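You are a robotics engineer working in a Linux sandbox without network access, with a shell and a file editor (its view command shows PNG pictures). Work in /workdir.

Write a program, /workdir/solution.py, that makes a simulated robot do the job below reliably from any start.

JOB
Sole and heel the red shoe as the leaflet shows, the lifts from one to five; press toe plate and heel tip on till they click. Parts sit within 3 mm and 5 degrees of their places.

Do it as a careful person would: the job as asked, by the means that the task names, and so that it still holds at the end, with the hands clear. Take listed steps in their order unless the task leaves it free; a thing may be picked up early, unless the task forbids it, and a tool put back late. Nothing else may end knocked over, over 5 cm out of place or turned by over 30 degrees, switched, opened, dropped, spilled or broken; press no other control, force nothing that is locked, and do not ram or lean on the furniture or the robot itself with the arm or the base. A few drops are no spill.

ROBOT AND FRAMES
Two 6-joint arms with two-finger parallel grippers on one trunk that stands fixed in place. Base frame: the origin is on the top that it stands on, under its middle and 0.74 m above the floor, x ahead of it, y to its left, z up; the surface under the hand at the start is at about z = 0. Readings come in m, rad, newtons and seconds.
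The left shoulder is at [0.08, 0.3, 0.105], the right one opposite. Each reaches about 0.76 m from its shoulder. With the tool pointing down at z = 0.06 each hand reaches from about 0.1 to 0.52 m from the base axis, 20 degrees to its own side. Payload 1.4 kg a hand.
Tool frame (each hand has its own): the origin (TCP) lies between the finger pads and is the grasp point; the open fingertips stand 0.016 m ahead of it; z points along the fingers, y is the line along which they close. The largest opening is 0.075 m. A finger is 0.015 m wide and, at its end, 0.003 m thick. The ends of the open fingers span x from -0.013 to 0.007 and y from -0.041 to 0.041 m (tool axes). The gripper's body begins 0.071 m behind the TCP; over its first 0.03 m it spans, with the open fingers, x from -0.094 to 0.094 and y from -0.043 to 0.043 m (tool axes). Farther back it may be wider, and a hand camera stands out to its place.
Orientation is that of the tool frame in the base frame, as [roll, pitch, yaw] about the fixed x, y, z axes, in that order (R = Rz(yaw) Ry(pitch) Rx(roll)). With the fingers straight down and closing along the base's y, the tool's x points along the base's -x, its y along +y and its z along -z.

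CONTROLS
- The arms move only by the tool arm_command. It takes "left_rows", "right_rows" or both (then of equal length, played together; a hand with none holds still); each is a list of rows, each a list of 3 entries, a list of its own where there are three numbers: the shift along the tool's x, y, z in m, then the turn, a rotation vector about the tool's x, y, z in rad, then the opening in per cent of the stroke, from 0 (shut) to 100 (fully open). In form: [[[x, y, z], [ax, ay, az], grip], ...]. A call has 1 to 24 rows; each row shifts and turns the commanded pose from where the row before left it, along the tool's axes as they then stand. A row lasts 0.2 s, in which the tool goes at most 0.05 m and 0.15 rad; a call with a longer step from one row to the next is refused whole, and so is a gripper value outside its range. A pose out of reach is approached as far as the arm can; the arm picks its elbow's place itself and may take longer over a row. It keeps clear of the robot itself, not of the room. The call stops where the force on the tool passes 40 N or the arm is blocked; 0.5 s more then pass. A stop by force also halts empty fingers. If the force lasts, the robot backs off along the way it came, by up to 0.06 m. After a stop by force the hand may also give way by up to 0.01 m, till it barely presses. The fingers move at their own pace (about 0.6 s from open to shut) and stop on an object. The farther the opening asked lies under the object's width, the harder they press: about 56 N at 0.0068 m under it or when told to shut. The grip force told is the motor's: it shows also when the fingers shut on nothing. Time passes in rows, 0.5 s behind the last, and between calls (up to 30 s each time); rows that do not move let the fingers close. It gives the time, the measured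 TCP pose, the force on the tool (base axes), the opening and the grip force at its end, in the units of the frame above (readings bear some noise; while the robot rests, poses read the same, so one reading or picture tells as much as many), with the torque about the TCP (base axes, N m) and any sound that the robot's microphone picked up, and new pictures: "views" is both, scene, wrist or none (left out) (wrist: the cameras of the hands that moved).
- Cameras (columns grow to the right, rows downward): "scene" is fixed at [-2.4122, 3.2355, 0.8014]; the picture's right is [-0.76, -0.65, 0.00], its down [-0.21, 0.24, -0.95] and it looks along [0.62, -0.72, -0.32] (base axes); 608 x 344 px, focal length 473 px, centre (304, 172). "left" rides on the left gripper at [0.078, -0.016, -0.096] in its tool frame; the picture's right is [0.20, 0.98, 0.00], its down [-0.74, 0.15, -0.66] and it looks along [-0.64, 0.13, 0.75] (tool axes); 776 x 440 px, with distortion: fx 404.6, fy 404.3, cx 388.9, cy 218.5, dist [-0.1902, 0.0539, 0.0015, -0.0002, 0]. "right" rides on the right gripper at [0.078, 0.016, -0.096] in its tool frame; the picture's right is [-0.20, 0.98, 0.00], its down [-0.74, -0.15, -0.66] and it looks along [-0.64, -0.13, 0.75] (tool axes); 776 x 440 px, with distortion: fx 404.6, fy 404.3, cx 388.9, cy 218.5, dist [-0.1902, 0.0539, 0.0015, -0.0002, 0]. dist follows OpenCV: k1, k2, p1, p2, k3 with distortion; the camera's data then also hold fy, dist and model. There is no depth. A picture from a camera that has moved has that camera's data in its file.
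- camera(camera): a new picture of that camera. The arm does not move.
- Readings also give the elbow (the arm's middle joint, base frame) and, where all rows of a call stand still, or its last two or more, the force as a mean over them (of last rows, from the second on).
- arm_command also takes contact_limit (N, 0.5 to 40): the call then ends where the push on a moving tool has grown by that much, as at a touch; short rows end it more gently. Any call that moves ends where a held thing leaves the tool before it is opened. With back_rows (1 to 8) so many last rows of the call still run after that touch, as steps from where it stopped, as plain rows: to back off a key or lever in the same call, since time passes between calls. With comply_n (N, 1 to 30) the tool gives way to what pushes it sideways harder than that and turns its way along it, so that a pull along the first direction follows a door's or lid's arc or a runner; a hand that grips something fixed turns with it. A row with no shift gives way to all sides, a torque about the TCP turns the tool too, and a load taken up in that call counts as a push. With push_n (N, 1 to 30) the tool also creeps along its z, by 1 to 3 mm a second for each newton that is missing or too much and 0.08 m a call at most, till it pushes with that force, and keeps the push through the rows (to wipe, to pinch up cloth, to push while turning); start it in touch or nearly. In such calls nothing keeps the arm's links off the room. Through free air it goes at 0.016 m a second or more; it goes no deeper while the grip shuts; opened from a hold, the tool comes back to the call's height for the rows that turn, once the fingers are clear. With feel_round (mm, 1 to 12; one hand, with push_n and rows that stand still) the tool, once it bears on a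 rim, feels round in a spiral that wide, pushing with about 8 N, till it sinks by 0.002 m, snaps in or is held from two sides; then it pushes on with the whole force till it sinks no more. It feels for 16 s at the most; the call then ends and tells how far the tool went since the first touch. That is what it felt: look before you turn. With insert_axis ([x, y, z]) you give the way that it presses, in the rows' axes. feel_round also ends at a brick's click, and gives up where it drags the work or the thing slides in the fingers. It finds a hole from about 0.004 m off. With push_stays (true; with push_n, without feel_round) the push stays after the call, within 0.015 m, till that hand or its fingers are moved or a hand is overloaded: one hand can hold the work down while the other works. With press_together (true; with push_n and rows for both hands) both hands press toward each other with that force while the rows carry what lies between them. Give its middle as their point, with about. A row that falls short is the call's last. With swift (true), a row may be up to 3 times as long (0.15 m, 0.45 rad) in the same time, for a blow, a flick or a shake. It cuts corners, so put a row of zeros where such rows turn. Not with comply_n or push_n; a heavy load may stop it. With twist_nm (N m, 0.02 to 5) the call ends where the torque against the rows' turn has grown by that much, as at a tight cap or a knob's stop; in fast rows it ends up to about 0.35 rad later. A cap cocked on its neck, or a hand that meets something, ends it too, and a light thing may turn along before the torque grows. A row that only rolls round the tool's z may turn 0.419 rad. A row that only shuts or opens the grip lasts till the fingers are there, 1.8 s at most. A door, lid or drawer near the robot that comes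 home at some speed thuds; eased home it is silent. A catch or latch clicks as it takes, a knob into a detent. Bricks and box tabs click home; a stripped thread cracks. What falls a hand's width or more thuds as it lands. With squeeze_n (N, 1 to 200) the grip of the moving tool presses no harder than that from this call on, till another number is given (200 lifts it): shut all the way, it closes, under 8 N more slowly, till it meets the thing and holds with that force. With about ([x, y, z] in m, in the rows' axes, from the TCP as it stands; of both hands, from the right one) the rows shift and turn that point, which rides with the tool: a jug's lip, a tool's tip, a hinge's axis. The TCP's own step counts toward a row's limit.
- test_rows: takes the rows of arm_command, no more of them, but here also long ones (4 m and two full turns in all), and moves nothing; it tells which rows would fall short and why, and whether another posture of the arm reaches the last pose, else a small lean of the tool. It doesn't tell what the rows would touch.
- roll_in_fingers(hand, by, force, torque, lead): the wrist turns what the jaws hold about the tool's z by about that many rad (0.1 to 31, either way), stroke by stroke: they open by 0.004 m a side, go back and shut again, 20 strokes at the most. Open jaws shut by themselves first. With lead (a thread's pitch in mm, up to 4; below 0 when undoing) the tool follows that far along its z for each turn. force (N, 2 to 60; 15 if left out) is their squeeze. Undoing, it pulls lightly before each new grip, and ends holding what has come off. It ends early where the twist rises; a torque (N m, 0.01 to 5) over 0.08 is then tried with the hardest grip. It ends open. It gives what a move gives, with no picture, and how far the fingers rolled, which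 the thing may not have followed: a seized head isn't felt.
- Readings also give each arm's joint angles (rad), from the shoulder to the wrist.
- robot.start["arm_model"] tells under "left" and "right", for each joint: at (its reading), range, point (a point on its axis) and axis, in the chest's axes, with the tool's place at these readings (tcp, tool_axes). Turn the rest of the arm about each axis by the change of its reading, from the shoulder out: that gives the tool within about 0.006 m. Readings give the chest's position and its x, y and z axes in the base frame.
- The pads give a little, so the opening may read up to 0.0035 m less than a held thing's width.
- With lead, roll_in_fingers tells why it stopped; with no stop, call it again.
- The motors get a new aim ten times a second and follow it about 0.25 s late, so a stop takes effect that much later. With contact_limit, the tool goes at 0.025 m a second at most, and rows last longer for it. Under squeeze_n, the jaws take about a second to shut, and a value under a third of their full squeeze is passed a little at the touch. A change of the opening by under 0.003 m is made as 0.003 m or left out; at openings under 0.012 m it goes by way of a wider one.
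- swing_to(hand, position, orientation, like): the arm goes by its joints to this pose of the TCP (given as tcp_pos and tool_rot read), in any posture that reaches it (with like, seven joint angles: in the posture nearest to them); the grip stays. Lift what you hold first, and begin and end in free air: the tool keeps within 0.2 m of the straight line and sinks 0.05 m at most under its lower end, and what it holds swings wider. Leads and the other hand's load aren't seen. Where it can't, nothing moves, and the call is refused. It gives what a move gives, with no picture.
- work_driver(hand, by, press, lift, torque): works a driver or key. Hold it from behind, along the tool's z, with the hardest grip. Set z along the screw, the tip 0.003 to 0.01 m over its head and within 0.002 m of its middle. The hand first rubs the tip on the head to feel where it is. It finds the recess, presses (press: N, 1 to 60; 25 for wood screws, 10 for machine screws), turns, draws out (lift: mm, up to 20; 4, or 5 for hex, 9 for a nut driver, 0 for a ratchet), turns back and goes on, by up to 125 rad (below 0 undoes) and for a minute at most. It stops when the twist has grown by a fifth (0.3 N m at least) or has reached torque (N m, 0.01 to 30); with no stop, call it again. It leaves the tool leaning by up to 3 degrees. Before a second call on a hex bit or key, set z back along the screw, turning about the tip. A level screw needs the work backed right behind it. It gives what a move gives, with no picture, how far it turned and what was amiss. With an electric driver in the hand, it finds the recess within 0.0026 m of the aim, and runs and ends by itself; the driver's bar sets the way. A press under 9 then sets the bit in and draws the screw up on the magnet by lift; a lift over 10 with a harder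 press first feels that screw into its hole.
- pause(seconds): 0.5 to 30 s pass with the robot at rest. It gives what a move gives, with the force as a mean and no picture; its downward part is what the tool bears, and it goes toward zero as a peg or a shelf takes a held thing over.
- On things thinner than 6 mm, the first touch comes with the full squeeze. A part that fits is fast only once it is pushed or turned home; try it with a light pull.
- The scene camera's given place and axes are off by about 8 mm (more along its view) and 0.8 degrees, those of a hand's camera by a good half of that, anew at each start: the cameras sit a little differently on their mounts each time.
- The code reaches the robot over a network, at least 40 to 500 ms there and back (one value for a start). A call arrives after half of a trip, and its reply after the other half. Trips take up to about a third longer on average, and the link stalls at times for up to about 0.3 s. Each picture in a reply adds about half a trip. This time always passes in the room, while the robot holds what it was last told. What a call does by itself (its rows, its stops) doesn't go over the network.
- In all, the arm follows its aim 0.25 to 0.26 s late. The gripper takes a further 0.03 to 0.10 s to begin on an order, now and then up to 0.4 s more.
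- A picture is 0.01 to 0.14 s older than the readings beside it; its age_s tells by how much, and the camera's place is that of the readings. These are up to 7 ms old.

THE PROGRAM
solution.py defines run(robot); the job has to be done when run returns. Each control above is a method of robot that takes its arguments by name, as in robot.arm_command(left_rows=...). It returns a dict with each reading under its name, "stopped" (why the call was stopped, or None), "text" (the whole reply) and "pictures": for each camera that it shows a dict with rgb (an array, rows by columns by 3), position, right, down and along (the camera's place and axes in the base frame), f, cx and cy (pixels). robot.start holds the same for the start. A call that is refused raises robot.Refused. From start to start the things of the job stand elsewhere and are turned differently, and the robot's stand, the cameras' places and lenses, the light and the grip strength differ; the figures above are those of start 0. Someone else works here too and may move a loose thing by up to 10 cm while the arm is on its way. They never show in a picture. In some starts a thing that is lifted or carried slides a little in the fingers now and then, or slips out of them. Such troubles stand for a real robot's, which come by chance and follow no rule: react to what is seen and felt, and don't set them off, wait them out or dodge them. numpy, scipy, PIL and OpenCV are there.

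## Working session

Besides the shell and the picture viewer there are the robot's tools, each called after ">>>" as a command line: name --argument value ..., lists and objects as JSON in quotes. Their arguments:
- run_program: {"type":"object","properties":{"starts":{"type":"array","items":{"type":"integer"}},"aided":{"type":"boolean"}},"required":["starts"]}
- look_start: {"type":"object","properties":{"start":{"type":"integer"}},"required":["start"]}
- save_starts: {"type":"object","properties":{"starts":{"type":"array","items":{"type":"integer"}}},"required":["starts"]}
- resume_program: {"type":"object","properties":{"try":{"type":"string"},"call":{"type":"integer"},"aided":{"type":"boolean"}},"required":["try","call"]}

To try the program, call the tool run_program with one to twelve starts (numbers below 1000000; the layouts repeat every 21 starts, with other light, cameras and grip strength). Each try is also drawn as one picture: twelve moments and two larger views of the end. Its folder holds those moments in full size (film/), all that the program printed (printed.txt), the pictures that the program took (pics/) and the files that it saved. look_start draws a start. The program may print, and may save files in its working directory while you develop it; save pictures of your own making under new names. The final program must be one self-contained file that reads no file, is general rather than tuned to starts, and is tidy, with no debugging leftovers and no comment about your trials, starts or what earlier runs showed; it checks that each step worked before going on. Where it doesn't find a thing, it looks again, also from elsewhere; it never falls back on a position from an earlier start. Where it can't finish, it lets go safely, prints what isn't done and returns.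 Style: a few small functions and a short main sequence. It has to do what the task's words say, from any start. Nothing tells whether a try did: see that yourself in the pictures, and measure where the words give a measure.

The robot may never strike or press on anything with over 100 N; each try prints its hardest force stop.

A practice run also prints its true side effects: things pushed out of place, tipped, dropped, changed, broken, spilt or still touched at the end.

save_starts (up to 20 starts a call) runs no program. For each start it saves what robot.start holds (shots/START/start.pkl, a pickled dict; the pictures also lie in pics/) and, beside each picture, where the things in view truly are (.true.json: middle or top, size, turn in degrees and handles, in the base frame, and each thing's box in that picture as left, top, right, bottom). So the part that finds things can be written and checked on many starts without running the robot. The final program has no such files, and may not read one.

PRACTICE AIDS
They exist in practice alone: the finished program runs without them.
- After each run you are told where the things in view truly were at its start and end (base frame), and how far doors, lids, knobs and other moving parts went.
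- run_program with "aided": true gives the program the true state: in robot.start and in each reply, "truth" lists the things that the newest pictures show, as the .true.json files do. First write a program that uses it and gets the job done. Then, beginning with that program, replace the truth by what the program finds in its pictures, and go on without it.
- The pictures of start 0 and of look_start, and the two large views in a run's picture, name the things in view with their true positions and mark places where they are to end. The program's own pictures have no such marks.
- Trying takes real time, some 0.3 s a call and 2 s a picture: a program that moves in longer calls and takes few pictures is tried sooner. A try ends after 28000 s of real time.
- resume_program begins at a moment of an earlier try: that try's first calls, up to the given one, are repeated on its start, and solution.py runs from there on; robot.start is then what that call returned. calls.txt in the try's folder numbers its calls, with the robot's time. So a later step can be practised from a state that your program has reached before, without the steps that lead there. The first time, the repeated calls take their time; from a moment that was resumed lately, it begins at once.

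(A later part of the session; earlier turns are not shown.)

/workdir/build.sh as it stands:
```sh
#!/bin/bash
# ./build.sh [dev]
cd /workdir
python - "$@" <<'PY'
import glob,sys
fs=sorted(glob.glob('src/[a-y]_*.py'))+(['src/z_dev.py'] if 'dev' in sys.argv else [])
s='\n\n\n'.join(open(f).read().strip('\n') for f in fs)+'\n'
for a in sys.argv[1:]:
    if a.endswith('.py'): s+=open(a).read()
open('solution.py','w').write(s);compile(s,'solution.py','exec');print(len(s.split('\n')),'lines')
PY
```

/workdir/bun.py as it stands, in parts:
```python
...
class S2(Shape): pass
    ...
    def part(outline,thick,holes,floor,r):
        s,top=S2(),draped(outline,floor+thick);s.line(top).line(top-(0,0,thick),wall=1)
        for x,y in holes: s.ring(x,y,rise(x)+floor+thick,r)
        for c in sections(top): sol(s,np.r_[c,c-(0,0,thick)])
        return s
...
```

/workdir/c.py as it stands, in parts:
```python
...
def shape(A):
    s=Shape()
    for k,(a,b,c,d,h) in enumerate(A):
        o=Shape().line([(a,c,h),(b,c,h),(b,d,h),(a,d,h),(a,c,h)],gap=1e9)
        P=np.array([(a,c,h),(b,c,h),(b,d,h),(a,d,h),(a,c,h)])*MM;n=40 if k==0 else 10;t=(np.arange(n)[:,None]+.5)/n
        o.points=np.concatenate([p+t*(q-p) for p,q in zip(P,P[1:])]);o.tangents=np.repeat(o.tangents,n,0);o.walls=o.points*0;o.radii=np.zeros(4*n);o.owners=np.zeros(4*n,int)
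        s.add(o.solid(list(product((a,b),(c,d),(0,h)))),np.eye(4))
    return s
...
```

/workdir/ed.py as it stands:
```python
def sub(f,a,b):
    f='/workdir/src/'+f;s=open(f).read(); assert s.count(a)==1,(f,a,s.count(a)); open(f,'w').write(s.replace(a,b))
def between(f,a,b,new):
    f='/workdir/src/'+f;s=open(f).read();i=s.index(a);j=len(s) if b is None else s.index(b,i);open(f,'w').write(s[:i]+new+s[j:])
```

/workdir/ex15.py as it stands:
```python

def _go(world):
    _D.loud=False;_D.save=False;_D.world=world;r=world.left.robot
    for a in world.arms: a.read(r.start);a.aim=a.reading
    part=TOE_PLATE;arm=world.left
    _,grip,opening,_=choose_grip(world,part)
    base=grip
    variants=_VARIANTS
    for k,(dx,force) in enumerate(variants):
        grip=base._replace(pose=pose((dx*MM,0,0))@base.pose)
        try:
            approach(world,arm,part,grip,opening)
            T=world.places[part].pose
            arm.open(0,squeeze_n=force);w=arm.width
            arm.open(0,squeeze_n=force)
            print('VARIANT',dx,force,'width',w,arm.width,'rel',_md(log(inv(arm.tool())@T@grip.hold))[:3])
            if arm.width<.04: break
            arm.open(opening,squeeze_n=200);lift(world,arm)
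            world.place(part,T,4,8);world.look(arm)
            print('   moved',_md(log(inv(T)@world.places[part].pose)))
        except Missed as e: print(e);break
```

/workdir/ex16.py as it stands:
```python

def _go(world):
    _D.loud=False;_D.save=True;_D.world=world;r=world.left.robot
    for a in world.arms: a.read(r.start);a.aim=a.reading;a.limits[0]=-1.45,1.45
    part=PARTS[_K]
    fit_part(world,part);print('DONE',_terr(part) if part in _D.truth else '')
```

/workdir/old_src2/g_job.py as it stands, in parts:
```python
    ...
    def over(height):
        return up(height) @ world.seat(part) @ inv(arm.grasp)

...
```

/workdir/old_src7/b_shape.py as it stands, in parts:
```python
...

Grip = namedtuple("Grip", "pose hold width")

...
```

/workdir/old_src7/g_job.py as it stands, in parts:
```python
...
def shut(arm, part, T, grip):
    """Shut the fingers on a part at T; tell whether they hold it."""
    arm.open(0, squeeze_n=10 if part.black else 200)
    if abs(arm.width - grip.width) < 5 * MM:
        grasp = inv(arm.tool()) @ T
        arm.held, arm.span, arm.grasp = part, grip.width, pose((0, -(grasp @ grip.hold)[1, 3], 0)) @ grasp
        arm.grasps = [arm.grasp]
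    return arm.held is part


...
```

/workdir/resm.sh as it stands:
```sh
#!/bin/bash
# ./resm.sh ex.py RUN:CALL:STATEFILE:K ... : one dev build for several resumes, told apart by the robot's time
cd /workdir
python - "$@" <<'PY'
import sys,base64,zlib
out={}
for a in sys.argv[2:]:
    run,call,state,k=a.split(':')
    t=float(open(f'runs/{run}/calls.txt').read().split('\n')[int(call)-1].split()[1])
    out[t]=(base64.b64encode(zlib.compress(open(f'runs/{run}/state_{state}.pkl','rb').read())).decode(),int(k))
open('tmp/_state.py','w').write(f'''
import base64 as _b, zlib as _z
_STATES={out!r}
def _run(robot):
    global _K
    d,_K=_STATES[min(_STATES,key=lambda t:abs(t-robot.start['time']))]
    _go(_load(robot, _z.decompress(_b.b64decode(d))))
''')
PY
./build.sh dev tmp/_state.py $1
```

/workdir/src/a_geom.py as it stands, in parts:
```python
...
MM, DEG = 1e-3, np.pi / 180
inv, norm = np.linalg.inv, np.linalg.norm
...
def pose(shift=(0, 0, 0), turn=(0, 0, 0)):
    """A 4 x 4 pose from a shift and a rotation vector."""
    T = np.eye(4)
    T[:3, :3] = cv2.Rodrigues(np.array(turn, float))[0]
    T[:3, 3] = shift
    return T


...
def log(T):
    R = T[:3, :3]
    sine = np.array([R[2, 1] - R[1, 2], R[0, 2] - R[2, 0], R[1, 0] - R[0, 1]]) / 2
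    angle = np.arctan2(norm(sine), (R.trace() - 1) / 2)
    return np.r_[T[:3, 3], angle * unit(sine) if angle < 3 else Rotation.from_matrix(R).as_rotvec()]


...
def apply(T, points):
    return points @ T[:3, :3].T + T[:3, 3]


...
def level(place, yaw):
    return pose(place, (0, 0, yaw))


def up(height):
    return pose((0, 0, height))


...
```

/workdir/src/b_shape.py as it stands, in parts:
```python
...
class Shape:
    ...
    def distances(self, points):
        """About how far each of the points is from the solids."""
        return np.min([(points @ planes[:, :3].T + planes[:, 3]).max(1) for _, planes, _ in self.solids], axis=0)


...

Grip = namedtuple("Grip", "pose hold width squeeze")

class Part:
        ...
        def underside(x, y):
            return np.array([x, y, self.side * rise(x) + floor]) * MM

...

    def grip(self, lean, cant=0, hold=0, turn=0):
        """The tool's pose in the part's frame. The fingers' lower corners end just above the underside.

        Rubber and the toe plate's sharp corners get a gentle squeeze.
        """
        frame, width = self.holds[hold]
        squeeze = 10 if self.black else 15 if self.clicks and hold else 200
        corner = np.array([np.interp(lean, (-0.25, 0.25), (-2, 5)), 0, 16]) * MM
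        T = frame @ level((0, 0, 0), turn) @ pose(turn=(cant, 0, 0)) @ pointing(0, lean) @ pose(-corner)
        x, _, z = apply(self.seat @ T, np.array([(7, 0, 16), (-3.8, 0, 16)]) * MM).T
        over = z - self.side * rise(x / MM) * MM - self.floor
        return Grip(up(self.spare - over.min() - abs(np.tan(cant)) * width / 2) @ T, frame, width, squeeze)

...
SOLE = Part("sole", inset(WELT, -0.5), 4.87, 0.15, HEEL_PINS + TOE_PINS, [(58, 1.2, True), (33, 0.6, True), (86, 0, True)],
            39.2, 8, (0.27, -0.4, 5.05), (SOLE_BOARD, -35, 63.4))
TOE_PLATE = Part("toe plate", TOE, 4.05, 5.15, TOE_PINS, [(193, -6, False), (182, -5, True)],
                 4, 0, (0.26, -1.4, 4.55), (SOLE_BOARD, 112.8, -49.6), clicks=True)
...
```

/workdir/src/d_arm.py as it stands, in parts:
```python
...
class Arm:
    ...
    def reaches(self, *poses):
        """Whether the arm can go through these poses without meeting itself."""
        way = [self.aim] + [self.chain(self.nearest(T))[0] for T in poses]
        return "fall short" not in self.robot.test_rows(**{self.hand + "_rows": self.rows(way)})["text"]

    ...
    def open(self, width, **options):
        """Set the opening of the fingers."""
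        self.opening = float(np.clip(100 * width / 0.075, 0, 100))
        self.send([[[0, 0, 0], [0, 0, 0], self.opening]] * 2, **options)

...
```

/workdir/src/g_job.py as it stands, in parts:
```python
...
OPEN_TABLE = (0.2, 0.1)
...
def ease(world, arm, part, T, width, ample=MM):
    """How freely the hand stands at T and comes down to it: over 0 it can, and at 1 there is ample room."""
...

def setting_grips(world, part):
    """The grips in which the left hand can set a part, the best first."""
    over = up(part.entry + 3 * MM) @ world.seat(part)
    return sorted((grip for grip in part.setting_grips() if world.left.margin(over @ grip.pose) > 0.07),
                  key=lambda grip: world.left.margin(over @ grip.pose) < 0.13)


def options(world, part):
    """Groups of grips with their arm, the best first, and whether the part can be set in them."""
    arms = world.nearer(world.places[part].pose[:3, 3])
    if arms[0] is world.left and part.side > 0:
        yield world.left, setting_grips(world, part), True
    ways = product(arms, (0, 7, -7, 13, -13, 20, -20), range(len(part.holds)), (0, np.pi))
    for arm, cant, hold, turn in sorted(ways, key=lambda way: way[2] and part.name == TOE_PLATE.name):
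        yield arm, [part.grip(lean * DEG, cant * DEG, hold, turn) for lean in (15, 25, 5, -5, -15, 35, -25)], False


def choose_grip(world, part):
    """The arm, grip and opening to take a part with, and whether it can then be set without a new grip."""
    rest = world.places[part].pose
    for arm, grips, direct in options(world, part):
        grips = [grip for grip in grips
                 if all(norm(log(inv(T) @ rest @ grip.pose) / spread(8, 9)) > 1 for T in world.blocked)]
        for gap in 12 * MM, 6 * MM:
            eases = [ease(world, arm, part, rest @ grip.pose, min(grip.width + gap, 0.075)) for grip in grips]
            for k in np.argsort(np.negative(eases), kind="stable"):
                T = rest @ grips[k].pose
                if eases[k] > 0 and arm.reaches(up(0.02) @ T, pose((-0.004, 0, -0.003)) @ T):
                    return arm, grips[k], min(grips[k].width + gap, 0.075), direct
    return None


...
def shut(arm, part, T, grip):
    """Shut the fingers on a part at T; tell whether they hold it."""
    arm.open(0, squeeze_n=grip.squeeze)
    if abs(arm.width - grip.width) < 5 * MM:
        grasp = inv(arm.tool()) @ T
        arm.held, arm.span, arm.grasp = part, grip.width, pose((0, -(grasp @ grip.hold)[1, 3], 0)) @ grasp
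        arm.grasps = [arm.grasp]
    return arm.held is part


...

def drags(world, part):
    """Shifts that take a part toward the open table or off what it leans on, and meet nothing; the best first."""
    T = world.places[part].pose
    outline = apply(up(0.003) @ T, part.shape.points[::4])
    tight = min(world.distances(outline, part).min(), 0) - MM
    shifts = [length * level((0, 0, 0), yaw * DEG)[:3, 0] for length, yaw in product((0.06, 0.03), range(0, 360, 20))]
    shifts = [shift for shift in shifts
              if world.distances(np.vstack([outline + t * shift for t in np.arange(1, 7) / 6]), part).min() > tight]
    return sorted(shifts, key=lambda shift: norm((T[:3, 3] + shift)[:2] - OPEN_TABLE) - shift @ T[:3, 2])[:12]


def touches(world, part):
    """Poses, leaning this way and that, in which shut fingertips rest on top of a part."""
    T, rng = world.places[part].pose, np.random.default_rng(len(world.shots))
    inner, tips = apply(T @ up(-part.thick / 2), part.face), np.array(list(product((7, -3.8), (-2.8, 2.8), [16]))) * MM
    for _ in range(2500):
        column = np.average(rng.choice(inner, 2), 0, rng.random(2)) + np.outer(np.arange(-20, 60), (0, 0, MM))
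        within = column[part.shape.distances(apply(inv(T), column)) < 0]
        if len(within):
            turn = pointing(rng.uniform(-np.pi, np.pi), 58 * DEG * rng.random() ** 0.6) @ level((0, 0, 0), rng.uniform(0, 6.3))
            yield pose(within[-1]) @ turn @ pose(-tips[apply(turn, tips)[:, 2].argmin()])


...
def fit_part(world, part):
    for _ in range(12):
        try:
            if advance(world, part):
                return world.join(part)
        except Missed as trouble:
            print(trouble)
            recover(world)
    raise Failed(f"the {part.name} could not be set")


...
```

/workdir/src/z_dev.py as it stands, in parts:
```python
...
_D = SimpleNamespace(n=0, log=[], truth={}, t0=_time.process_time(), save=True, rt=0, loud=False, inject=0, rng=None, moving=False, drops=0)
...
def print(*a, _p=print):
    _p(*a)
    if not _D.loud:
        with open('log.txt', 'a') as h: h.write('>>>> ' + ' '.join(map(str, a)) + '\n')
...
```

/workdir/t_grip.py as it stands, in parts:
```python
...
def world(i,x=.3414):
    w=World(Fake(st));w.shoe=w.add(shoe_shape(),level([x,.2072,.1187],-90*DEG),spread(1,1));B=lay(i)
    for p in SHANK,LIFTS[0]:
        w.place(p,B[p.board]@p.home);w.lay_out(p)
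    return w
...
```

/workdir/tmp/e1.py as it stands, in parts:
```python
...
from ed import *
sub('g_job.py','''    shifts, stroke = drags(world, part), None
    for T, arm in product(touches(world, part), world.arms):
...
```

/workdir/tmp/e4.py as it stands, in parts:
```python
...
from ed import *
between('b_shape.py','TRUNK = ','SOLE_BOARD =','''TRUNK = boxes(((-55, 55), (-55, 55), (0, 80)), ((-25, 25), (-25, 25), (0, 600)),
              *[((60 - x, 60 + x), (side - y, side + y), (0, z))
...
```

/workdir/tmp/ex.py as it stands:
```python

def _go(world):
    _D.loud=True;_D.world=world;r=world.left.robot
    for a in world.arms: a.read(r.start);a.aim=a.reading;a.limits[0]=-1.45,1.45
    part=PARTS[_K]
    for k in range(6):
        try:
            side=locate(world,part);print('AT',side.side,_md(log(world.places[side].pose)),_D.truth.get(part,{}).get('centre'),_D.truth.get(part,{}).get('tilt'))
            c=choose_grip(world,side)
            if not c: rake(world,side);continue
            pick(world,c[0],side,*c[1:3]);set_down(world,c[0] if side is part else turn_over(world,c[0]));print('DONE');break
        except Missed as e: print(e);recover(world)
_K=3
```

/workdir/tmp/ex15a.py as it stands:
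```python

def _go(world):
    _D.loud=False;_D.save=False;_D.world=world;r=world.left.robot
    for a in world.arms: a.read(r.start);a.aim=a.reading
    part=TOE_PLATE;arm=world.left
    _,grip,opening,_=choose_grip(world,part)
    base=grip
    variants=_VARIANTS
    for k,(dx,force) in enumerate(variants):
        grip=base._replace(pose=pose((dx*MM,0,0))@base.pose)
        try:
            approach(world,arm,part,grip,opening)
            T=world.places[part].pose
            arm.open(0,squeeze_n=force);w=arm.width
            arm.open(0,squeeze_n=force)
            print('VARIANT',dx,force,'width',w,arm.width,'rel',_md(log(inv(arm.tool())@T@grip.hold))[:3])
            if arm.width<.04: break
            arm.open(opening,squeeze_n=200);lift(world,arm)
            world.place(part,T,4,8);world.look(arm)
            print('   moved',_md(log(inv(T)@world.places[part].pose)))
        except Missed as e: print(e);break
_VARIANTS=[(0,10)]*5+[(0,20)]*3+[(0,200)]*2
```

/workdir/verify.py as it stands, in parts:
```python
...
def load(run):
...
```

```bash
cd /workdir && sed -e 's/for k,(dx,force) in/for k,(dx,dz,force) in/; s/pose((dx\*MM,0,0))/pose((dx*MM,0,dz*MM))/; s/print(.VARIANT.,dx,force/print("VARIANT",dx,dz,force/' ex15.py > tmp/ex15a.py; echo "_VARIANTS=[(0,-6,200)]*3+[(2,-6,200),(-2,-6,200)]+[(0,-3,200)]*3+[(2,0,200)]*2+[(-2,0,200)]*2" >> tmp/ex15a.py; ./resm.sh tmp/ex15a.py 040_start73:192:192_pick:3
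```

```text
1865 lines
```

>>> resume_program --try "040_start73" --call 192 --aided true

```text
start 73: the program ran to its end; ended at 486 s after 143 calls; force stops 0; side effects: none; picture: runs/048_start73/film.png
truly, at the start (base frame, m): cork filler middle [0.223, 0.303, 0.022], turned -89.0 degrees; leather sole middle [0.33, 0.358, 0.04], turned -89.0 degrees; heel lift middle [0.165, -0.1, 0.023], turned -98.0 degrees; heel lift middle [0.333, -0.123, 0.023], turned -98.0 degrees; heel lift middle [0.152, -0.193, 0.023], turned -98.0 degrees; heel lift middle [0.249, -0.113, 0.023], turned -98.0 degrees; parts board middle [0.271, 0.358, 0.027], turned -89.0 degrees; leaflet middle [0.563, 0.151, 0.133], turned -89.0 degrees; parts board middle [0.242, -0.161, 0.01], turned -98.0 degrees
truly, at the end (base frame, m): leather sole middle [0.289, 0.115, 0.139], turned -90.0 degrees; heel lift middle [0.237, -0.202, 0.023], turned -98.0 degrees; heel lift middle [0.165, -0.1, 0.023], turned -98.0 degrees; heel lift middle [0.333, -0.123, 0.023], turned -98.0 degrees; toe plate middle [0.227, 0.262, 0.019], turned -47.0 degrees; rubber heel tip middle [0.321, -0.216, 0.023], turned -98.0 degrees; parts board middle [0.271, 0.358, 0.027], turned -89.0 degrees; parts board middle [0.242, -0.161, 0.01], turned -98.0 degrees; leaflet middle [0.563, 0.151, 0.133], turned -89.0 degrees
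VARIANT 0 -6 200 width 0.0525 0.0525 rel [ 0.2 -0.8 12.2]
   moved [ 0.4 -0.6  0.2  0.2 -0.   0.7]
VARIANT 0 -6 200 width 0.0525 0.0525 rel [ 0.8 -0.2 12.2]
   moved [ 0.3 -0.3 -0.1  0.1  0.   0.2]
VARIANT 0 -6 200 width 0.0525 0.0525 rel [ 0.8 -0.3 11.8]
   moved [-0.1 -0.   0.2 -0.  -0.   0.2]
VARIANT 2 -6 200 width 0.0525 0.0525 rel [-0.6 -0.1 11.6]
   moved [-0.3 -0.1  0.1 -0.  -0.   0.3]
VARIANT -2 -6 200 width 0.0525 0.0525 rel [ 2.9  0.3 12.5]
   moved [-0.2 -0.3  0.3  0.  -0.  -0.3]
VARIANT 0 -3 200 width 0.0525 0.0525 rel [ 0.3 -0.9 15.3]
   moved [ 0.6 -0.2  0.2  0.   0.   0. ]
VARIANT 0 -3 200 width 0.0525 0.0525 rel [ 0.1  0.2 14.9]
   moved [ 0.2 -0.4  0.1 -0.   0.  -0.1]
VARIANT 0 -3 200 width 0.0525 0.0525 rel [ 0.1 -0.2 14.2]
   moved [ 0.1 -0.   0.2  0.   0.   0.5]
VARIANT 2 0 200 width 0.0403 0.0403 rel [-2. -1. 18.]
   moved [0.  0.  0.  0.  0.1 0. ]
The toe plate is not where it was.
cpu 20
```

```bash
cd /workdir && python - <<'E'
import pickle,numpy as np
np.set_printoptions(precision=1,suppress=True,linewidth=200)
L=pickle.load(open('runs/047_start94/log.pkl','rb'))
for i in range(283,296):
    n,kw,r=L[i]
    if n=='arm_command':
        t=[x for x in r.get('truth',[]) if x['name']=='toe plate']
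        print(i,len(kw['left_rows']),{k:v for k,v in kw.items() if k in('push_n','contact_limit')},np.array(r['left_tcp_pos'])*1e3,r['left_ft_force'],str(r['stopped'])[:60],[x['centre'] for x in t])
    elif n=='camera':
        print(i,'cam',[x['centre'] for x in r.get('truth',[]) if x['name']=='toe plate'])
E
```

```text
283 19 {} [158.8 180.2  64.8] [-0.1, 0.0, 1.3] None [[0.202, 0.201, 0.002]]
284 cam [[0.202, 0.201, 0.002]]
285 3 {'contact_limit': 12} [167.2 194.5  43.7] [-0.2, 3.2, 0.7] None [[0.202, 0.201, 0.002]]
286 cam [[0.202, 0.201, 0.002]]
287 2 {'contact_limit': 12} [172.8 205.3  27.8] [-0.8, -1.8, 0.2] None [[0.202, 0.201, 0.002]]
288 cam [[0.202, 0.201, 0.002]]
289 1 {'contact_limit': 12} [175.4 210.1  24. ] [-0.9, -2.8, 0.2] None [[0.202, 0.201, 0.002]]
290 7 {'push_n': 5} [176.1 214.5  19. ] [1.0, 0.0, 4.0] None [[0.204, 0.206, 0.002]]
291 23 {'push_n': 6} [164.7 165.1  15.2] [0.6, 9.0, 5.8] None [[0.201, 0.19, 0.002]]
292 2 {} [165.4 154.2  17.3] [0.1, 0.2, -0.5] None [[0.201, 0.19, 0.002]]
293 5 {} [154.7 111.8  28.4] [0.1, 0.3, -1.4] None [[0.201, 0.19, 0.002]]
294 22 {} [234.7 397.2 216.2] [-1.1, -0.7, -3.1] None [[0.201, 0.19, 0.002]]
295 2 {} [234.8 396.3 216.4] [-0.8, 0.8, -0.8] None [[0.201, 0.19, 0.002]]
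```

View /workdir/runs/047_start94/o288.jpg

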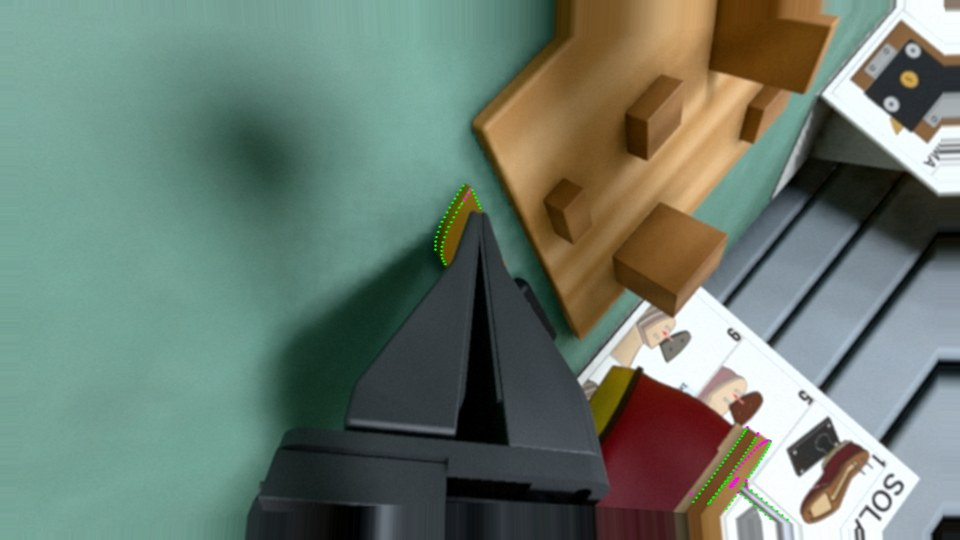

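```bash
cd /workdir && python - <<'E'
from ed import sub
sub('b_shape.py','Grip = namedtuple("Grip", "pose hold width squeeze")','Grip = namedtuple("Grip", "pose hold width")')
sub('b_shape.py','''    def grip(self, lean, cant=0, hold=0, turn=0):
        """The tool's pose in the part's frame. The fingers' lower corners end just above the underside.

        Rubber and the toe plate's sharp corners get a gentle squeeze.
        """
        frame, width = self.holds[hold]
        squeeze = 10 if self.black else 15 if self.clicks and hold else 200
''','''    def pointed(self, hold):
        """Whether a hold is by sharp corners, which need a deep bite."""
        return self.name == "toe plate" and hold > 0

    def grip(self, lean, cant=0, hold=0, turn=0):
        """The tool's pose in the part's frame. As a rule the fingers' lower corners end just above the underside."""
        (frame, width), spare = self.holds[hold], -3 * MM if self.pointed(hold) else self.spare
''')
sub('b_shape.py','up(self.spare - over.min() - abs(np.tan(cant)) * width / 2) @ T, frame, width, squeeze)','up(spare - over.min() - abs(np.tan(cant)) * width / 2) @ T, frame, width)')
sub('g_job.py','arm.open(0, squeeze_n=grip.squeeze)','arm.open(0, squeeze_n=10 if part.black else 200)')
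sub('g_job.py','key=lambda way: way[2] and part.name == TOE_PLATE.name)','key=lambda way: part.pointed(way[2]))')
sub('g_job.py','''    """Poses, leaning this way and that, in which shut fingertips rest on top of a part."""''','''    """Poses, leaning this way and that, in which shut fingertips rest on top of a part; near its middle first."""''')
sub('g_job.py','''    for _ in range(2500):
        column = np.average(rng.choice(inner, 2), 0, rng.random(2)) + np.outer(np.arange(-20, 60), (0, 0, MM))
''','''    for inward in np.linspace(0.8, -1.2, 2500).clip(0):
        spot = np.average(rng.choice(inner, 2), 0, rng.random(2))
        column = spot + inward * (inner.mean(0) - spot) + np.outer(np.arange(-20, 60), (0, 0, MM))
''')
sub('g_job.py','''    for _ in range(12):
        try:
            if advance''','''    for _ in range(20):
        try:
            if advance''')
E
ls runs/047_start94 | grep state_ | sort -t_ -k2 -n | sed -n 8,16p | tr '\n' ' '; sed -n '268p;272p' runs/047_start94/calls.txt
```

```text
state_150_fit_part.pkl state_153_pick.pkl state_166_insert.pkl state_190_fit_part.pkl state_193_pick.pkl state_228_pick.pkl state_255_pick.pkl state_309_pick.pkl state_344_pick.pkl 268 406.9 s camera
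272 412.1 s test_rows
```

```bash
cd /workdir && ./resm.sh ex16.py 047_start94:193:193_pick:3 047_start94:309:309_pick:3 038_start68:217:217_pick:3
```

```text
1850 lines
```

>>> resume_program --try "047_start94" --call 193 --aided true

```text
start 94: the program ran to its end; ended at 345 s after 62 calls; force stops 0; side effects: none; picture: runs/049_start94/film.png
truly, at the start (base frame, m): cork filler middle [0.223, 0.303, 0.022], turned -89.0 degrees; leather sole middle [0.33, 0.358, 0.04], turned -89.0 degrees; heel lift middle [0.237, -0.202, 0.023], turned -98.0 degrees; heel lift middle [0.165, -0.1, 0.023], turned -98.0 degrees; heel lift middle [0.333, -0.123, 0.023], turned -98.0 degrees; heel lift middle [0.152, -0.193, 0.023], turned -98.0 degrees; heel lift middle [0.249, -0.113, 0.023], turned -98.0 degrees; toe plate middle [0.223, 0.243, 0.022], turned -89.0 degrees; rubber heel tip middle [0.321, -0.216, 0.023], turned -98.0 degrees; parts board middle [0.271, 0.358, 0.027], turned -89.0 degrees; leaflet middle [0.563, 0.151, 0.133], turned -89.0 degrees; parts board middle [0.242, -0.161, 0.01], turned -98.0 degrees
truly, at the end (base frame, m): leather sole middle [0.289, 0.115, 0.139], turned -90.0 degrees; heel lift middle [0.237, -0.202, 0.023], turned -98.0 degrees; heel lift middle [0.165, -0.1, 0.023], turned -98.0 degrees; heel lift middle [0.333, -0.123, 0.023], turned -98.0 degrees; heel lift middle [0.152, -0.193, 0.023], turned -98.0 degrees; heel lift middle [0.249, -0.113, 0.023], turned -98.0 degrees; toe plate middle [0.286, 0.014, 0.16], turned -90.0 degrees; rubber heel tip middle [0.321, -0.216, 0.023], turned -98.0 degrees; parts board middle [0.242, -0.161, 0.01], turned -98.0 degrees; leaflet middle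 [0.563, 0.151, 0.133], turned -89.0 degrees; parts board middle [0.271, 0.358, 0.027], turned -89.0 degrees
DONE [ 0.2 -0.4  0.2] yaw 0 tilt 0
cpu 15
```

>>> resume_program --try "047_start94" --call 309 --aided true

```text
start 94: the program ran to its end; ended at 1145 s after 315 calls; force stops 0; side effects: none; picture: runs/050_start94/film.png
truly, at the start (base frame, m): cork filler middle [0.223, 0.303, 0.022], turned -89.0 degrees; leather sole middle [0.33, 0.358, 0.04], turned -89.0 degrees; heel lift middle [0.237, -0.202, 0.023], turned -98.0 degrees; heel lift middle [0.165, -0.1, 0.023], turned -98.0 degrees; heel lift middle [0.333, -0.123, 0.023], turned -98.0 degrees; heel lift middle [0.152, -0.193, 0.023], turned -98.0 degrees; heel lift middle [0.249, -0.113, 0.023], turned -98.0 degrees; toe plate middle [0.223, 0.243, 0.022], turned -89.0 degrees; rubber heel tip middle [0.321, -0.216, 0.023], turned -98.0 degrees; parts board middle [0.271, 0.358, 0.027], turned -89.0 degrees; leaflet middle [0.563, 0.151, 0.133], turned -89.0 degrees; parts board middle [0.242, -0.161, 0.01], turned -98.0 degrees
truly, at the end (base frame, m): leather sole middle [0.289, 0.115, 0.139], turned -90.0 degrees; heel lift middle [0.237, -0.202, 0.023], turned -98.0 degrees; heel lift middle [0.165, -0.1, 0.023], turned -98.0 degrees; heel lift middle [0.333, -0.123, 0.023], turned -98.0 degrees; heel lift middle [0.152, -0.193, 0.023], turned -98.0 degrees; heel lift middle [0.249, -0.113, 0.023], turned -98.0 degrees; toe plate middle [0.286, 0.014, 0.16], turned -90.0 degrees; rubber heel tip middle [0.321, -0.216, 0.023], turned -98.0 degrees; parts board middle [0.242, -0.161, 0.01], turned -98.0 degrees; leaflet middle [0.563, 0.151,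 0.133], turned -89.0 degrees; parts board middle [0.271, 0.358, 0.027], turned -89.0 degrees
Something is in the hand's way at the toe plate.
DONE [ 0.2 -0.4  0.2] yaw 0 tilt 0
cpu 209
```

>>> resume_program --try "038_start68" --call 217 --aided true

```text
start 68: the program ran to its end; ended at 319 s after 72 calls; force stops 0; side effects: none; picture: runs/051_start68/film.png
truly, at the start (base frame, m): leather sole middle [0.341, 0.355, 0.04], turned -88.0 degrees; heel lift middle [0.23, -0.149, 0.023], turned -96.0 degrees; heel lift middle [0.156, -0.049, 0.023], turned -96.0 degrees; heel lift middle [0.324, -0.069, 0.023], turned -96.0 degrees; heel lift middle [0.145, -0.142, 0.023], turned -96.0 degrees; leaflet middle [0.547, 0.242, 0.133], turned -89.0 degrees; parts board middle [0.283, 0.353, 0.027], turned -88.0 degrees; parts board middle [0.235, -0.108, 0.01], turned -96.0 degrees
truly, at the end (base frame, m): leather sole middle [0.339, 0.115, 0.139], turned -90.0 degrees; heel lift middle [0.23, -0.149, 0.023], turned -96.0 degrees; heel lift middle [0.156, -0.049, 0.023], turned -96.0 degrees; heel lift middle [0.324, -0.069, 0.023], turned -96.0 degrees; heel lift middle [0.145, -0.142, 0.023], turned -96.0 degrees; toe plate middle [0.336, 0.014, 0.16], turned -90.0 degrees; rubber heel tip middle [0.314, -0.162, 0.023], turned -96.0 degrees; parts board middle [0.235, -0.108, 0.01], turned -96.0 degrees; leaflet middle [0.547, 0.242, 0.133], turned -89.0 degrees; parts board middle [0.283, 0.353, 0.027], turned -88.0 degrees
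DONE [ 0.2 -0.4  0.2] yaw 0 tilt 0
cpu 12
```

```bash
cd /workdir; for r in 049_start94 051_start68 050_start94; do echo "== $r"; grep -a "held\|>>>>\| grip \|NO GRIP\|inspected\|!!\|stroke \(l\|r\)\|FOUND\|berth \[" runs/$r/log.txt | cut -c1-170; done
```

```text
== 049_start94
[3 257s]   grip left tilt 15 [-11.   1.   0.   0.   0. 180.] (np.float64(0.06568750000000001), False) at [221.8 245.1  21.3  -0.    0.5 -88.8]
[16 278s]   held 0.71/1.0 moved [ 0.3 -0.1 -0.   0.  -0.  -0. ] w 0.0525
[20 278s]   berth [ 160.   140.     3.6    0.     0.  -100. ]
[24 294s]    !! stopped in row 4 (left hand): the force on the tool changed by as much as w []
[32 308s]   grip left tilt 21 [ 0. -0.  0.  0.  0. 90.] (np.float64(0.03577740740740741), True) at [158.2 136.4   2.3  -0.1   0.1 -99.5]
[45 321s]   held 0.80/1.0 moved [-0.   0.  -0.1 -0.2  0.   0.3] w 0.0224
[57 338s]    !! None ['heard: snap']
[62 344s]   inspected toe plate True [ 0.1  0.5 -0.  -0.2 -0.  -0.3] [ 0.2 -0.4  0.2] yaw 0 tilt 0
>>>> DONE [ 0.2 -0.4  0.2] yaw 0 tilt 0
>>>> cpu 15
== 051_start68
[3 240s]   grip left tilt 5 [-11.   1.   0.   0.   0. 180.] (np.float64(0.06568750000000001), False) at [221.5 237.5  21.8  -0.1   0.7 -87.9]
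[16 259s]   held 0.82/1.2 moved [-0.1  0.   0.1  0.1 -0.   0.8] w 0.0526
[21 259s]   berth [ 180.  120.    4.   -0.   -0. -120.]
[23 266s]   held 0.70/1.2 moved [-0.1 -0.2 -0.1 -0.1 -0.3 -0.3] w 0.0526
[25 270s]    !! stopped in row 4 (left hand): the force on the tool changed by as much as w []
[32 279s]   grip left tilt 18 [ 0. -0.  0.  0.  0. 90.] (np.float64(0.03577740740740741), True) at [ 181.2  119.8    1.9   -0.2    0.1 -119.2]
[67 312s]    !! None ['heard: snap']
[72 318s]   inspected toe plate True [ 0.2  0.2 -0.  -0.1 -0.  -0.4] [ 0.2 -0.4  0.2] yaw 0 tilt 0
>>>> DONE [ 0.2 -0.4  0.2] yaw 0 tilt 0
>>>> cpu 12
== 050_start94
[8 487s]   NO GRIP [200.5 191.4   0.5   0.2  -0.  -94.5]
[9 487s]   stroke left tilt 36 [0.19 0.19 0.02] [-0.01 -0.06  0.  ]
[30 549s]   FOUND toe plate -1 [194.2 133.9   1.3   0.2   0.1 -93.2] truth [0.195, 0.132, 0.002] 0
[36 549s]   NO GRIP [194.2 133.9   1.3   0.2   0.1 -93.2]
[37 549s]   stroke right tilt 52 [0.19 0.12 0.02] [ 0.01 -0.03  0.  ]
[61 625s]   FOUND toe plate 1 [197.7 118.6   2.1   0.    0.3 -95.7] truth [0.198, 0.116, 0.002] 0
[69 625s]   NO GRIP [197.7 118.6   2.1   0.    0.3 -95.7]
[70 625s]   stroke left tilt 32 [0.19 0.12 0.02] [ 0.01 -0.03  0.  ]
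[95 697s]   FOUND toe plate 1 [208.   92.4   1.5   0.1   0.2 -95.1] truth [0.208, 0.09, 0.002] 0
[95 697s]   NO GRIP [208.   92.4   1.5   0.1   0.2 -95.1]
[97 697s]   stroke left tilt 28 [0.2  0.09 0.02] [-0.02  0.02  0.  ]
[118 757s]   FOUND toe plate 1 [187.4 106.9   1.8   0.1   0.3 -97.8] truth [0.188, 0.104, 0.002] 0
[136 757s]   NO GRIP [187.4 106.9   1.8   0.1   0.3 -97.8]
[138 757s]   stroke left tilt 21 [0.18 0.1  0.02] [ 0.03 -0.01  0.  ]
[159 821s]   FOUND toe plate 1 [219.2  96.8   1.9   0.1   0.2 -97.9] truth [0.22, 0.094, 0.002] 0
[159 821s]   NO GRIP [219.2  96.8   1.9   0.1   0.2 -97.9]
[161 821s]   stroke left tilt 24 [0.21 0.1  0.02] [-0.03  0.    0.  ]
[182 883s]   FOUND toe plate 1 [192.4  99.2   1.9  -0.    0.3 -97.6] truth [0.193, 0.096, 0.002] 0
[190 883s]   NO GRIP [192.4  99.2   1.9  -0.    0.3 -97.6]
[192 883s]   stroke left tilt 19 [0.19 0.1  0.02] [0.03 0.01 0.  ]
[213 945s]   FOUND toe plate 1 [219.1 113.2   2.    0.1   0.1 -97.2] truth [0.22, 0.11, 0.002] 0
[213 945s]   NO GRIP [219.1 113.2   2.    0.1   0.1 -97.2]
[214 945s]   stroke left tilt 39 [0.21 0.11 0.02] [-0.02 -0.02  0.  ]
[235 1008s]   FOUND toe plate 1 [200.3  86.9   0.9   0.1   0.3 -81.9] truth [0.2, 0.085, 0.002] 0
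[235 1008s]   NO GRIP [200.3  86.9   0.9   0.1   0.3 -81.9]
[236 1008s]   stroke left tilt 34 [0.19 0.08 0.02] [-0.01  0.03  0.  ]
[257 1068s]   FOUND toe plate 1 [199.3 127.4   1.8   0.2   0.  -83.5] truth [0.2, 0.124, 0.002] 0
[262 1068s]   grip left tilt 26 [ 0. -0.  0.  0.  0. 90.] (np.float64(0.03577740740740741), False) at [199.3 127.4   1.8   0.2   0.  -83.5]
[271 1086s]    !! stopped in row 1 (left hand): the force on the tool changed by as much as w []
>>>> Something is in the hand's way at the toe plate.
[278 1097s]   grip left tilt 32 [ 0. -0.  0.  0.  0. 90.] (np.float64(0.029777407407407412), True) at [199.2 127.1   1.9   0.1  -0.1 -83.4]
[310 1138s]    !! None ['heard: snap']
[315 1144s]   inspected toe plate True [-0.1  0.6  0.2 -0.1 -0.  -0.2] [ 0.2 -0.4  0.2] yaw 0 tilt 0
>>>> DONE [ 0.2 -0.4  0.2] yaw 0 tilt 0
>>>> cpu 209
```

```bash
cd /workdir && python - <<'E'
from ed import sub,between
between('g_job.py','def drags(world, part):','def touches(','''def handiness(world, part, rest):
    """How freely the hands could take a part that lay at rest, from 0 to 1."""
    grips = [part.grip(lean * DEG, 0, hold, turn)
             for lean, hold, turn in product((5, 15, 25), range(len(part.holds)), (0, np.pi))]
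    score, arm, grip = max(((ease(world, arm, part, rest @ grip.pose, grip.width + 12 * MM, 8 * MM), arm, grip)
                            for arm, grip in product(world.arms, grips)), key=lambda way: way[0])
    return score if score > 0 and gets_down(arm, rest @ grip.pose) else 0


def drags(world, part):
    """Shifts that meet nothing. The best make a part handy, or take it toward the open table or off what it leans on."""
    def merit(shift):
        way = norm((T[:3, 3] + shift)[:2] - OPEN_TABLE)
        return 0.2 * handiness(world, part, pose(shift) @ T) + shift @ T[:3, 2] - way - norm(shift) / 4

    T = world.places[part].pose
    outline = apply(up(0.003) @ T, part.shape.points[::4])
    tight = min(world.distances(outline, part).min(), 0) - MM
    shifts = [length * level((0, 0, 0), yaw * DEG)[:3, 0] for length, yaw in product((0.03, 0.06, 0.09), range(0, 360, 20))]
    shifts = [shift for shift in shifts
              if world.distances(np.vstack([outline + t * shift for t in np.arange(1, 10) / 9]), part).min() > tight]
    return sorted(shifts, key=merit, reverse=True)[:18]


''')
sub('g_job.py','''                T = rest @ grips[k].pose
                if eases[k] > 0 and arm.reaches(up(0.02) @ T, pose((-0.004, 0, -0.003)) @ T):
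''','''                if eases[k] > 0 and gets_down(arm, rest @ grips[k].pose):
''')
sub('g_job.py','''def setting_grips(world, part):''','''def gets_down(arm, T):
    """Whether the arm can come down to T and a little beyond without meeting the robot itself."""
    return arm.reaches(up(0.02) @ T, pose((-0.004, 0, -0.003)) @ T)


def setting_grips(world, part):''')
E
./resm.sh ex16.py 047_start94:309:309_pick:3
```

```text
1867 lines
```

>>> resume_program --try "047_start94" --call 309 --aided true

```text
start 94: the program ran to its end; ended at 597 s after 76 calls; force stops 0; side effects: none; picture: runs/052_start94/film.png
truly, at the start (base frame, m): cork filler middle [0.223, 0.303, 0.022], turned -89.0 degrees; leather sole middle [0.33, 0.358, 0.04], turned -89.0 degrees; heel lift middle [0.237, -0.202, 0.023], turned -98.0 degrees; heel lift middle [0.165, -0.1, 0.023], turned -98.0 degrees; heel lift middle [0.333, -0.123, 0.023], turned -98.0 degrees; heel lift middle [0.152, -0.193, 0.023], turned -98.0 degrees; heel lift middle [0.249, -0.113, 0.023], turned -98.0 degrees; toe plate middle [0.223, 0.243, 0.022], turned -89.0 degrees; rubber heel tip middle [0.321, -0.216, 0.023], turned -98.0 degrees; parts board middle [0.271, 0.358, 0.027], turned -89.0 degrees; leaflet middle [0.563, 0.151, 0.133], turned -89.0 degrees; parts board middle [0.242, -0.161, 0.01], turned -98.0 degrees
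truly, at the end (base frame, m): leather sole middle [0.289, 0.115, 0.139], turned -90.0 degrees; heel lift middle [0.237, -0.202, 0.023], turned -98.0 degrees; heel lift middle [0.165, -0.1, 0.023], turned -98.0 degrees; heel lift middle [0.333, -0.123, 0.023], turned -98.0 degrees; heel lift middle [0.152, -0.193, 0.023], turned -98.0 degrees; heel lift middle [0.249, -0.113, 0.023], turned -98.0 degrees; toe plate middle [0.286, 0.014, 0.16], turned -90.0 degrees; rubber heel tip middle [0.321, -0.216, 0.023], turned -98.0 degrees; parts board middle [0.242, -0.161, 0.01], turned -98.0 degrees; leaflet middle [0.563, 0.151, 0.133], turned -89.0 degrees; parts board middle [0.271, 0.358, 0.027], turned -89.0 degrees
DONE [ 0.2 -0.4  0.2] yaw 0 tilt 0
cpu 28
```

```bash
cd /workdir && r=$(ls -d runs/05[2-9]_start94 | tail -1); grep -a "held\|>>>>\| grip \|NO GRIP\|inspected\|!!\|stroke \(l\|r\)\|FOUND\|berth \[" $r/log.txt | cut -c1-170
```

```text
[8 487s]   NO GRIP [200.5 191.4   0.5   0.1   0.  -94.5]
[23 487s]   stroke left tilt 15 [0.19 0.18 0.02] [-0.03 -0.05  0.  ]
[44 555s]   FOUND toe plate 1 [175.2 139.1   0.5   0.1  -0.1 -95.9] truth [0.175, 0.138, 0.002] 0
[45 555s]   grip left tilt 21 [ 0. -0.  0.  0.  0. 90.] (np.float64(0.03577740740740741), True) at [175.2 139.1   0.5   0.1  -0.1 -95.9]
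[71 590s]    !! None ['heard: snap']
[76 597s]   inspected toe plate True [ 0.   0.6  0.1 -0.2 -0.  -0.3] [ 0.2 -0.4  0.2] yaw 0 tilt 0
>>>> DONE [ 0.2 -0.4  0.2] yaw 0 tilt 0
>>>> cpu 28
```

```bash
cd /workdir && cat > ex18.py <<'E'

_fit=fit_part
def fit_part(world,part):
    if _D.rng is None:
        s=world.left.robot.start;_D.rng=np.random.default_rng(int(abs(s['left_tcp_pos'][2])*1e4+s['pictures']['left']['f']*100))
    _D.inject,_D.drops=.45,int(_D.rng.random()<(.25 if part is SOLE else .55))
    return _fit(world,part)
E
./build.sh dev ex18.py
```

```text
1861 lines
```

>>> run_program --starts '[96,97,98,99,100,101]' --aided true

```text
start 96: the program ran to its end; ended at 1847 s after 1157 calls; force stops 0; side effects: none; picture: runs/053_start96/film.png
truly, at the start (base frame, m): leather sole middle [0.342, 0.417, 0.04], turned -100.0 degrees; heel lift middle [0.436, -0.186, 0.023], turned -72.0 degrees; heel lift middle [0.328, -0.125, 0.023], turned -72.0 degrees; heel lift middle [0.49, -0.074, 0.023], turned -72.0 degrees; heel lift middle [0.356, -0.214, 0.023], turned -72.0 degrees; heel lift middle [0.409, -0.101, 0.023], turned -72.0 degrees; rubber heel tip middle [0.518, -0.164, 0.023], turned -72.0 degrees; leaflet middle [0.558, 0.222, 0.133], turned -96.0 degrees; parts board middle [0.284, 0.427, 0.027], turned -100.0 degrees; parts board middle [0.424, -0.147, 0.01], turned -72.0 degrees
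truly, at the end (base frame, m): leather sole middle [0.339, 0.115, 0.139], turned -90.0 degrees; heel lift middle [0.341, 0.2, 0.127], turned -90.0 degrees; heel lift middle [0.341, 0.199, 0.133], turned -90.0 degrees; heel lift middle [0.341, 0.199, 0.139], turned -90.0 degrees; heel lift middle [0.341, 0.198, 0.145], turned -90.0 degrees; heel lift middle [0.341, 0.197, 0.151], turned -90.0 degrees; toe plate middle [0.336, 0.014, 0.16], turned -90.0 degrees; rubber heel tip middle [0.341, 0.196, 0.158], turned -89.0 degrees; parts board middle [0.284, 0.428, 0.027], turned -99.0 degrees; parts board middle [0.424, -0.147, 0.01], turned -72.0 degrees; leaflet middle [0.558, 0.222, 0.133], turned -96.0 degrees
The sole slipped from the fingers.
The sole slipped from the fingers.
The toe plate slipped from the fingers.
The toe plate slipped from the fingers.
The lift 3 slipped from the fingers.
The lift 3 slipped from the fingers.
The lift 3 slipped from the fingers.
The lift 3 slipped from the fingers.
The heel tip slipped from the fingers.
cpu 495

start 97: the program ran to its end; ended at 1832 s after 1150 calls; force stops 0; side effects: none; picture: runs/053_start97/film.png
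truly, at the start (base frame, m): leather sole middle [0.384, 0.41, 0.04], turned -62.0 degrees; heel lift middle [0.227, -0.194, 0.023], turned -92.0 degrees; heel lift middle [0.146, -0.1, 0.023], turned -92.0 degrees; heel lift middle [0.316, -0.107, 0.023], turned -92.0 degrees; heel lift middle [0.142, -0.193, 0.023], turned -92.0 degrees; heel lift middle [0.231, -0.105, 0.023], turned -92.0 degrees; toe plate middle [0.344, 0.259, 0.022], turned -62.0 degrees; parts board middle [0.332, 0.382, 0.027], turned -62.0 degrees; leaflet middle [0.622, 0.236, 0.133], turned -88.0 degrees; parts board middle [0.229, -0.153, 0.01], turned -92.0 degrees
truly, at the end (base frame, m): leather sole middle [0.339, 0.115, 0.139], turned -90.0 degrees; heel lift middle [0.341, 0.2, 0.127], turned -90.0 degrees; heel lift middle [0.341, 0.199, 0.133], turned -90.0 degrees; heel lift middle [0.341, 0.198, 0.139], turned -90.0 degrees; heel lift middle [0.341, 0.197, 0.145], turned -90.0 degrees; heel lift middle [0.341, 0.197, 0.151], turned -90.0 degrees; toe plate middle [0.336, 0.014, 0.16], turned -90.0 degrees; rubber heel tip middle [0.341, 0.196, 0.158], turned -90.0 degrees; parts board middle [0.332, 0.382, 0.027], turned -62.0 degrees; parts board middle [0.229, -0.153, 0.01], turned -92.0 degrees; leaflet middle [0.622, 0.236, 0.133], turned -88.0 degrees
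The shank slipped from the fingers.
The cork filler slipped from the fingers.
The lift 1 slipped from the fingers.
The lift 2 slipped from the fingers.
The lift 4 slipped from the fingers.
The lift 5 slipped from the fingers.
The heel tip slipped from the fingers.
cpu 477

start 98: the program ran to its end; ended at 881 s after 717 calls; force stops 0; side effects: none; picture: runs/053_start98/film.png
truly, at the start (base frame, m): shank middle [0.265, 0.413, 0.039], turned -69.0 degrees; cork filler middle [0.303, 0.314, 0.022], turned -69.0 degrees; leather sole middle [0.385, 0.402, 0.04], turned -69.0 degrees; heel lift middle [0.368, -0.198, 0.023], turned -101.0 degrees; heel lift middle [0.469, -0.125, 0.023], turned -101.0 degrees; heel lift middle [0.285, -0.183, 0.023], turned -101.0 degrees; heel lift middle [0.385, -0.11, 0.023], turned -101.0 degrees; toe plate middle [0.324, 0.257, 0.022], turned -69.0 degrees; rubber heel tip middle [0.451, -0.217, 0.023], turned -101.0 degrees; parts board middle [0.33, 0.381, 0.027], turned -69.0 degrees; parts board middle [0.376, -0.157, 0.01], turned -101.0 degrees; leaflet middle [0.614, 0.186, 0.133], turned -88.0 degrees
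truly, at the end (base frame, m): leather sole middle [0.339, 0.115, 0.139], turned -90.0 degrees; heel lift middle [0.341, 0.2, 0.127], turned -90.0 degrees; heel lift middle [0.341, 0.199, 0.133], turned -90.0 degrees; heel lift middle [0.341, 0.198, 0.139], turned -90.0 degrees; heel lift middle [0.341, 0.198, 0.145], turned -90.0 degrees; heel lift middle [0.341, 0.197, 0.151], turned -90.0 degrees; toe plate middle [0.336, 0.014, 0.16], turned -90.0 degrees; rubber heel tip middle [0.341, 0.196, 0.158], turned -90.0 degrees; parts board middle [0.33, 0.381, 0.027], turned -69.0 degrees; parts board middle [0.376, -0.157, 0.01], turned -101.0 degrees
The toe plate slipped from the fingers.
The lift 4 slipped from the fingers.
cpu 146

start 99: the program ran to its end; ended at 1027 s after 319 calls; force stops 1, the hardest at 40 N; side effects: none; picture: runs/053_start99/film.png
truly, at the start (base frame, m): cork filler middle [0.251, 0.295, 0.022], turned -83.0 degrees; leather sole middle [0.351, 0.362, 0.04], turned -83.0 degrees; heel lift middle [0.347, -0.151, 0.023], turned -101.0 degrees; heel lift middle [0.28, -0.045, 0.023], turned -101.0 degrees; heel lift middle [0.447, -0.077, 0.023], turned -101.0 degrees; heel lift middle [0.263, -0.137, 0.023], turned -101.0 degrees; heel lift middle [0.363, -0.063, 0.023], turned -101.0 degrees; rubber heel tip middle [0.43, -0.169, 0.023], turned -101.0 degrees; parts board middle [0.293, 0.355, 0.027], turned -83.0 degrees; leaflet middle [0.564, 0.243, 0.133], turned -83.0 degrees; parts board middle [0.354, -0.11, 0.01], turned -101.0 degrees
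truly, at the end (base frame, m): shank middle [0.249, 0.241, 0.007], turned 179.0 degrees; cork filler middle [0.216, 0.354, 0.022], turned -93.0 degrees; leather sole middle [0.317, 0.393, 0.04], turned -88.0 degrees; heel lift middle [0.347, -0.151, 0.023], turned -101.0 degrees; heel lift middle [0.28, -0.045, 0.023], turned -101.0 degrees; heel lift middle [0.447, -0.077, 0.023], turned -101.0 degrees; heel lift middle [0.363, -0.063, 0.023], turned -101.0 degrees; toe plate middle [0.195, 0.274, 0.007], turned -94.0 degrees; rubber heel tip middle [0.43, -0.169, 0.023], turned -101.0 degrees; parts board middle [0.268, 0.406, 0.027], turned -94.0 degrees; parts board middle [0.354, -0.11, 0.01], turned -101.0 degrees; leaflet middle [0.597, 0.246, 0.133], turned -87.0 degrees
The shank slipped from the fingers.
Stopped: the shank lies out of reach. Not done: shank, cork filler, sole, toe plate, lift 1, lift 2, lift 3, lift 4, lift 5, heel tip.
cpu 589

start 100: the program ran to its end; ended at 1014 s after 797 calls; force stops 0; side effects: none; picture: runs/053_start100/film.png
truly, at the start (base frame, m): shank middle [0.309, 0.46, 0.039], turned -79.0 degrees; cork filler middle [0.331, 0.356, 0.022], turned -79.0 degrees; leather sole middle [0.426, 0.43, 0.04], turned -79.0 degrees; toe plate middle [0.342, 0.297, 0.022], turned -79.0 degrees; parts board middle [0.368, 0.418, 0.027], turned -79.0 degrees; leaflet middle [0.625, 0.188, 0.133], turned -89.0 degrees; parts board middle [0.264, -0.123, 0.01], turned -110.0 degrees
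truly, at the end (base frame, m): leather sole middle [0.339, 0.115, 0.139], turned -90.0 degrees; heel lift middle [0.341, 0.199, 0.127], turned -90.0 degrees; heel lift middle [0.341, 0.199, 0.133], turned -90.0 degrees; heel lift middle [0.341, 0.198, 0.139], turned -90.0 degrees; heel lift middle [0.341, 0.197, 0.145], turned -90.0 degrees; heel lift middle [0.341, 0.197, 0.151], turned -90.0 degrees; toe plate middle [0.336, 0.014, 0.16], turned -90.0 degrees; rubber heel tip middle [0.341, 0.196, 0.158], turned -89.0 degrees; parts board middle [0.368, 0.418, 0.027], turned -79.0 degrees; parts board middle [0.264, -0.123, 0.01], turned -110.0 degrees
The toe plate slipped from the fingers.
The lift 4 slipped from the fingers.
The heel tip slipped from the fingers.
cpu 178

start 101: the program ran to its end; ended at 1075 s after 869 calls; force stops 0; side effects: none; picture: runs/053_start101/film.png
truly, at the start (base frame, m): leather sole middle [0.374, 0.357, 0.04], turned -112.0 degrees; heel lift middle [0.395, -0.086, 0.023], turned -84.0 degrees; rubber heel tip middle [0.404, -0.18, 0.023], turned -84.0 degrees; parts board middle [0.32, 0.379, 0.027], turned -112.0 degrees; parts board middle [0.315, -0.144, 0.01], turned -84.0 degrees; leaflet middle [0.606, 0.208, 0.133], turned -88.0 degrees
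truly, at the end (base frame, m): leather sole middle [0.339, 0.115, 0.139], turned -90.0 degrees; heel lift middle [0.341, 0.199, 0.127], turned -90.0 degrees; heel lift middle [0.341, 0.199, 0.133], turned -90.0 degrees; heel lift middle [0.341, 0.198, 0.139], turned -90.0 degrees; heel lift middle [0.341, 0.198, 0.145], turned -90.0 degrees; heel lift middle [0.341, 0.197, 0.151], turned -90.0 degrees; toe plate middle [0.336, 0.014, 0.16], turned -90.0 degrees; rubber heel tip middle [0.341, 0.196, 0.158], turned -90.0 degrees; parts board middle [0.32, 0.38, 0.027], turned -112.0 degrees; parts board middle [0.315, -0.144, 0.01], turned -84.0 degrees; leaflet middle [0.606, 0.208, 0.133], turned -88.0 degrees
The lift 1 slipped from the fingers.
The lift 2 slipped from the fingers.
The heel tip is not where it was.
cpu 255
```

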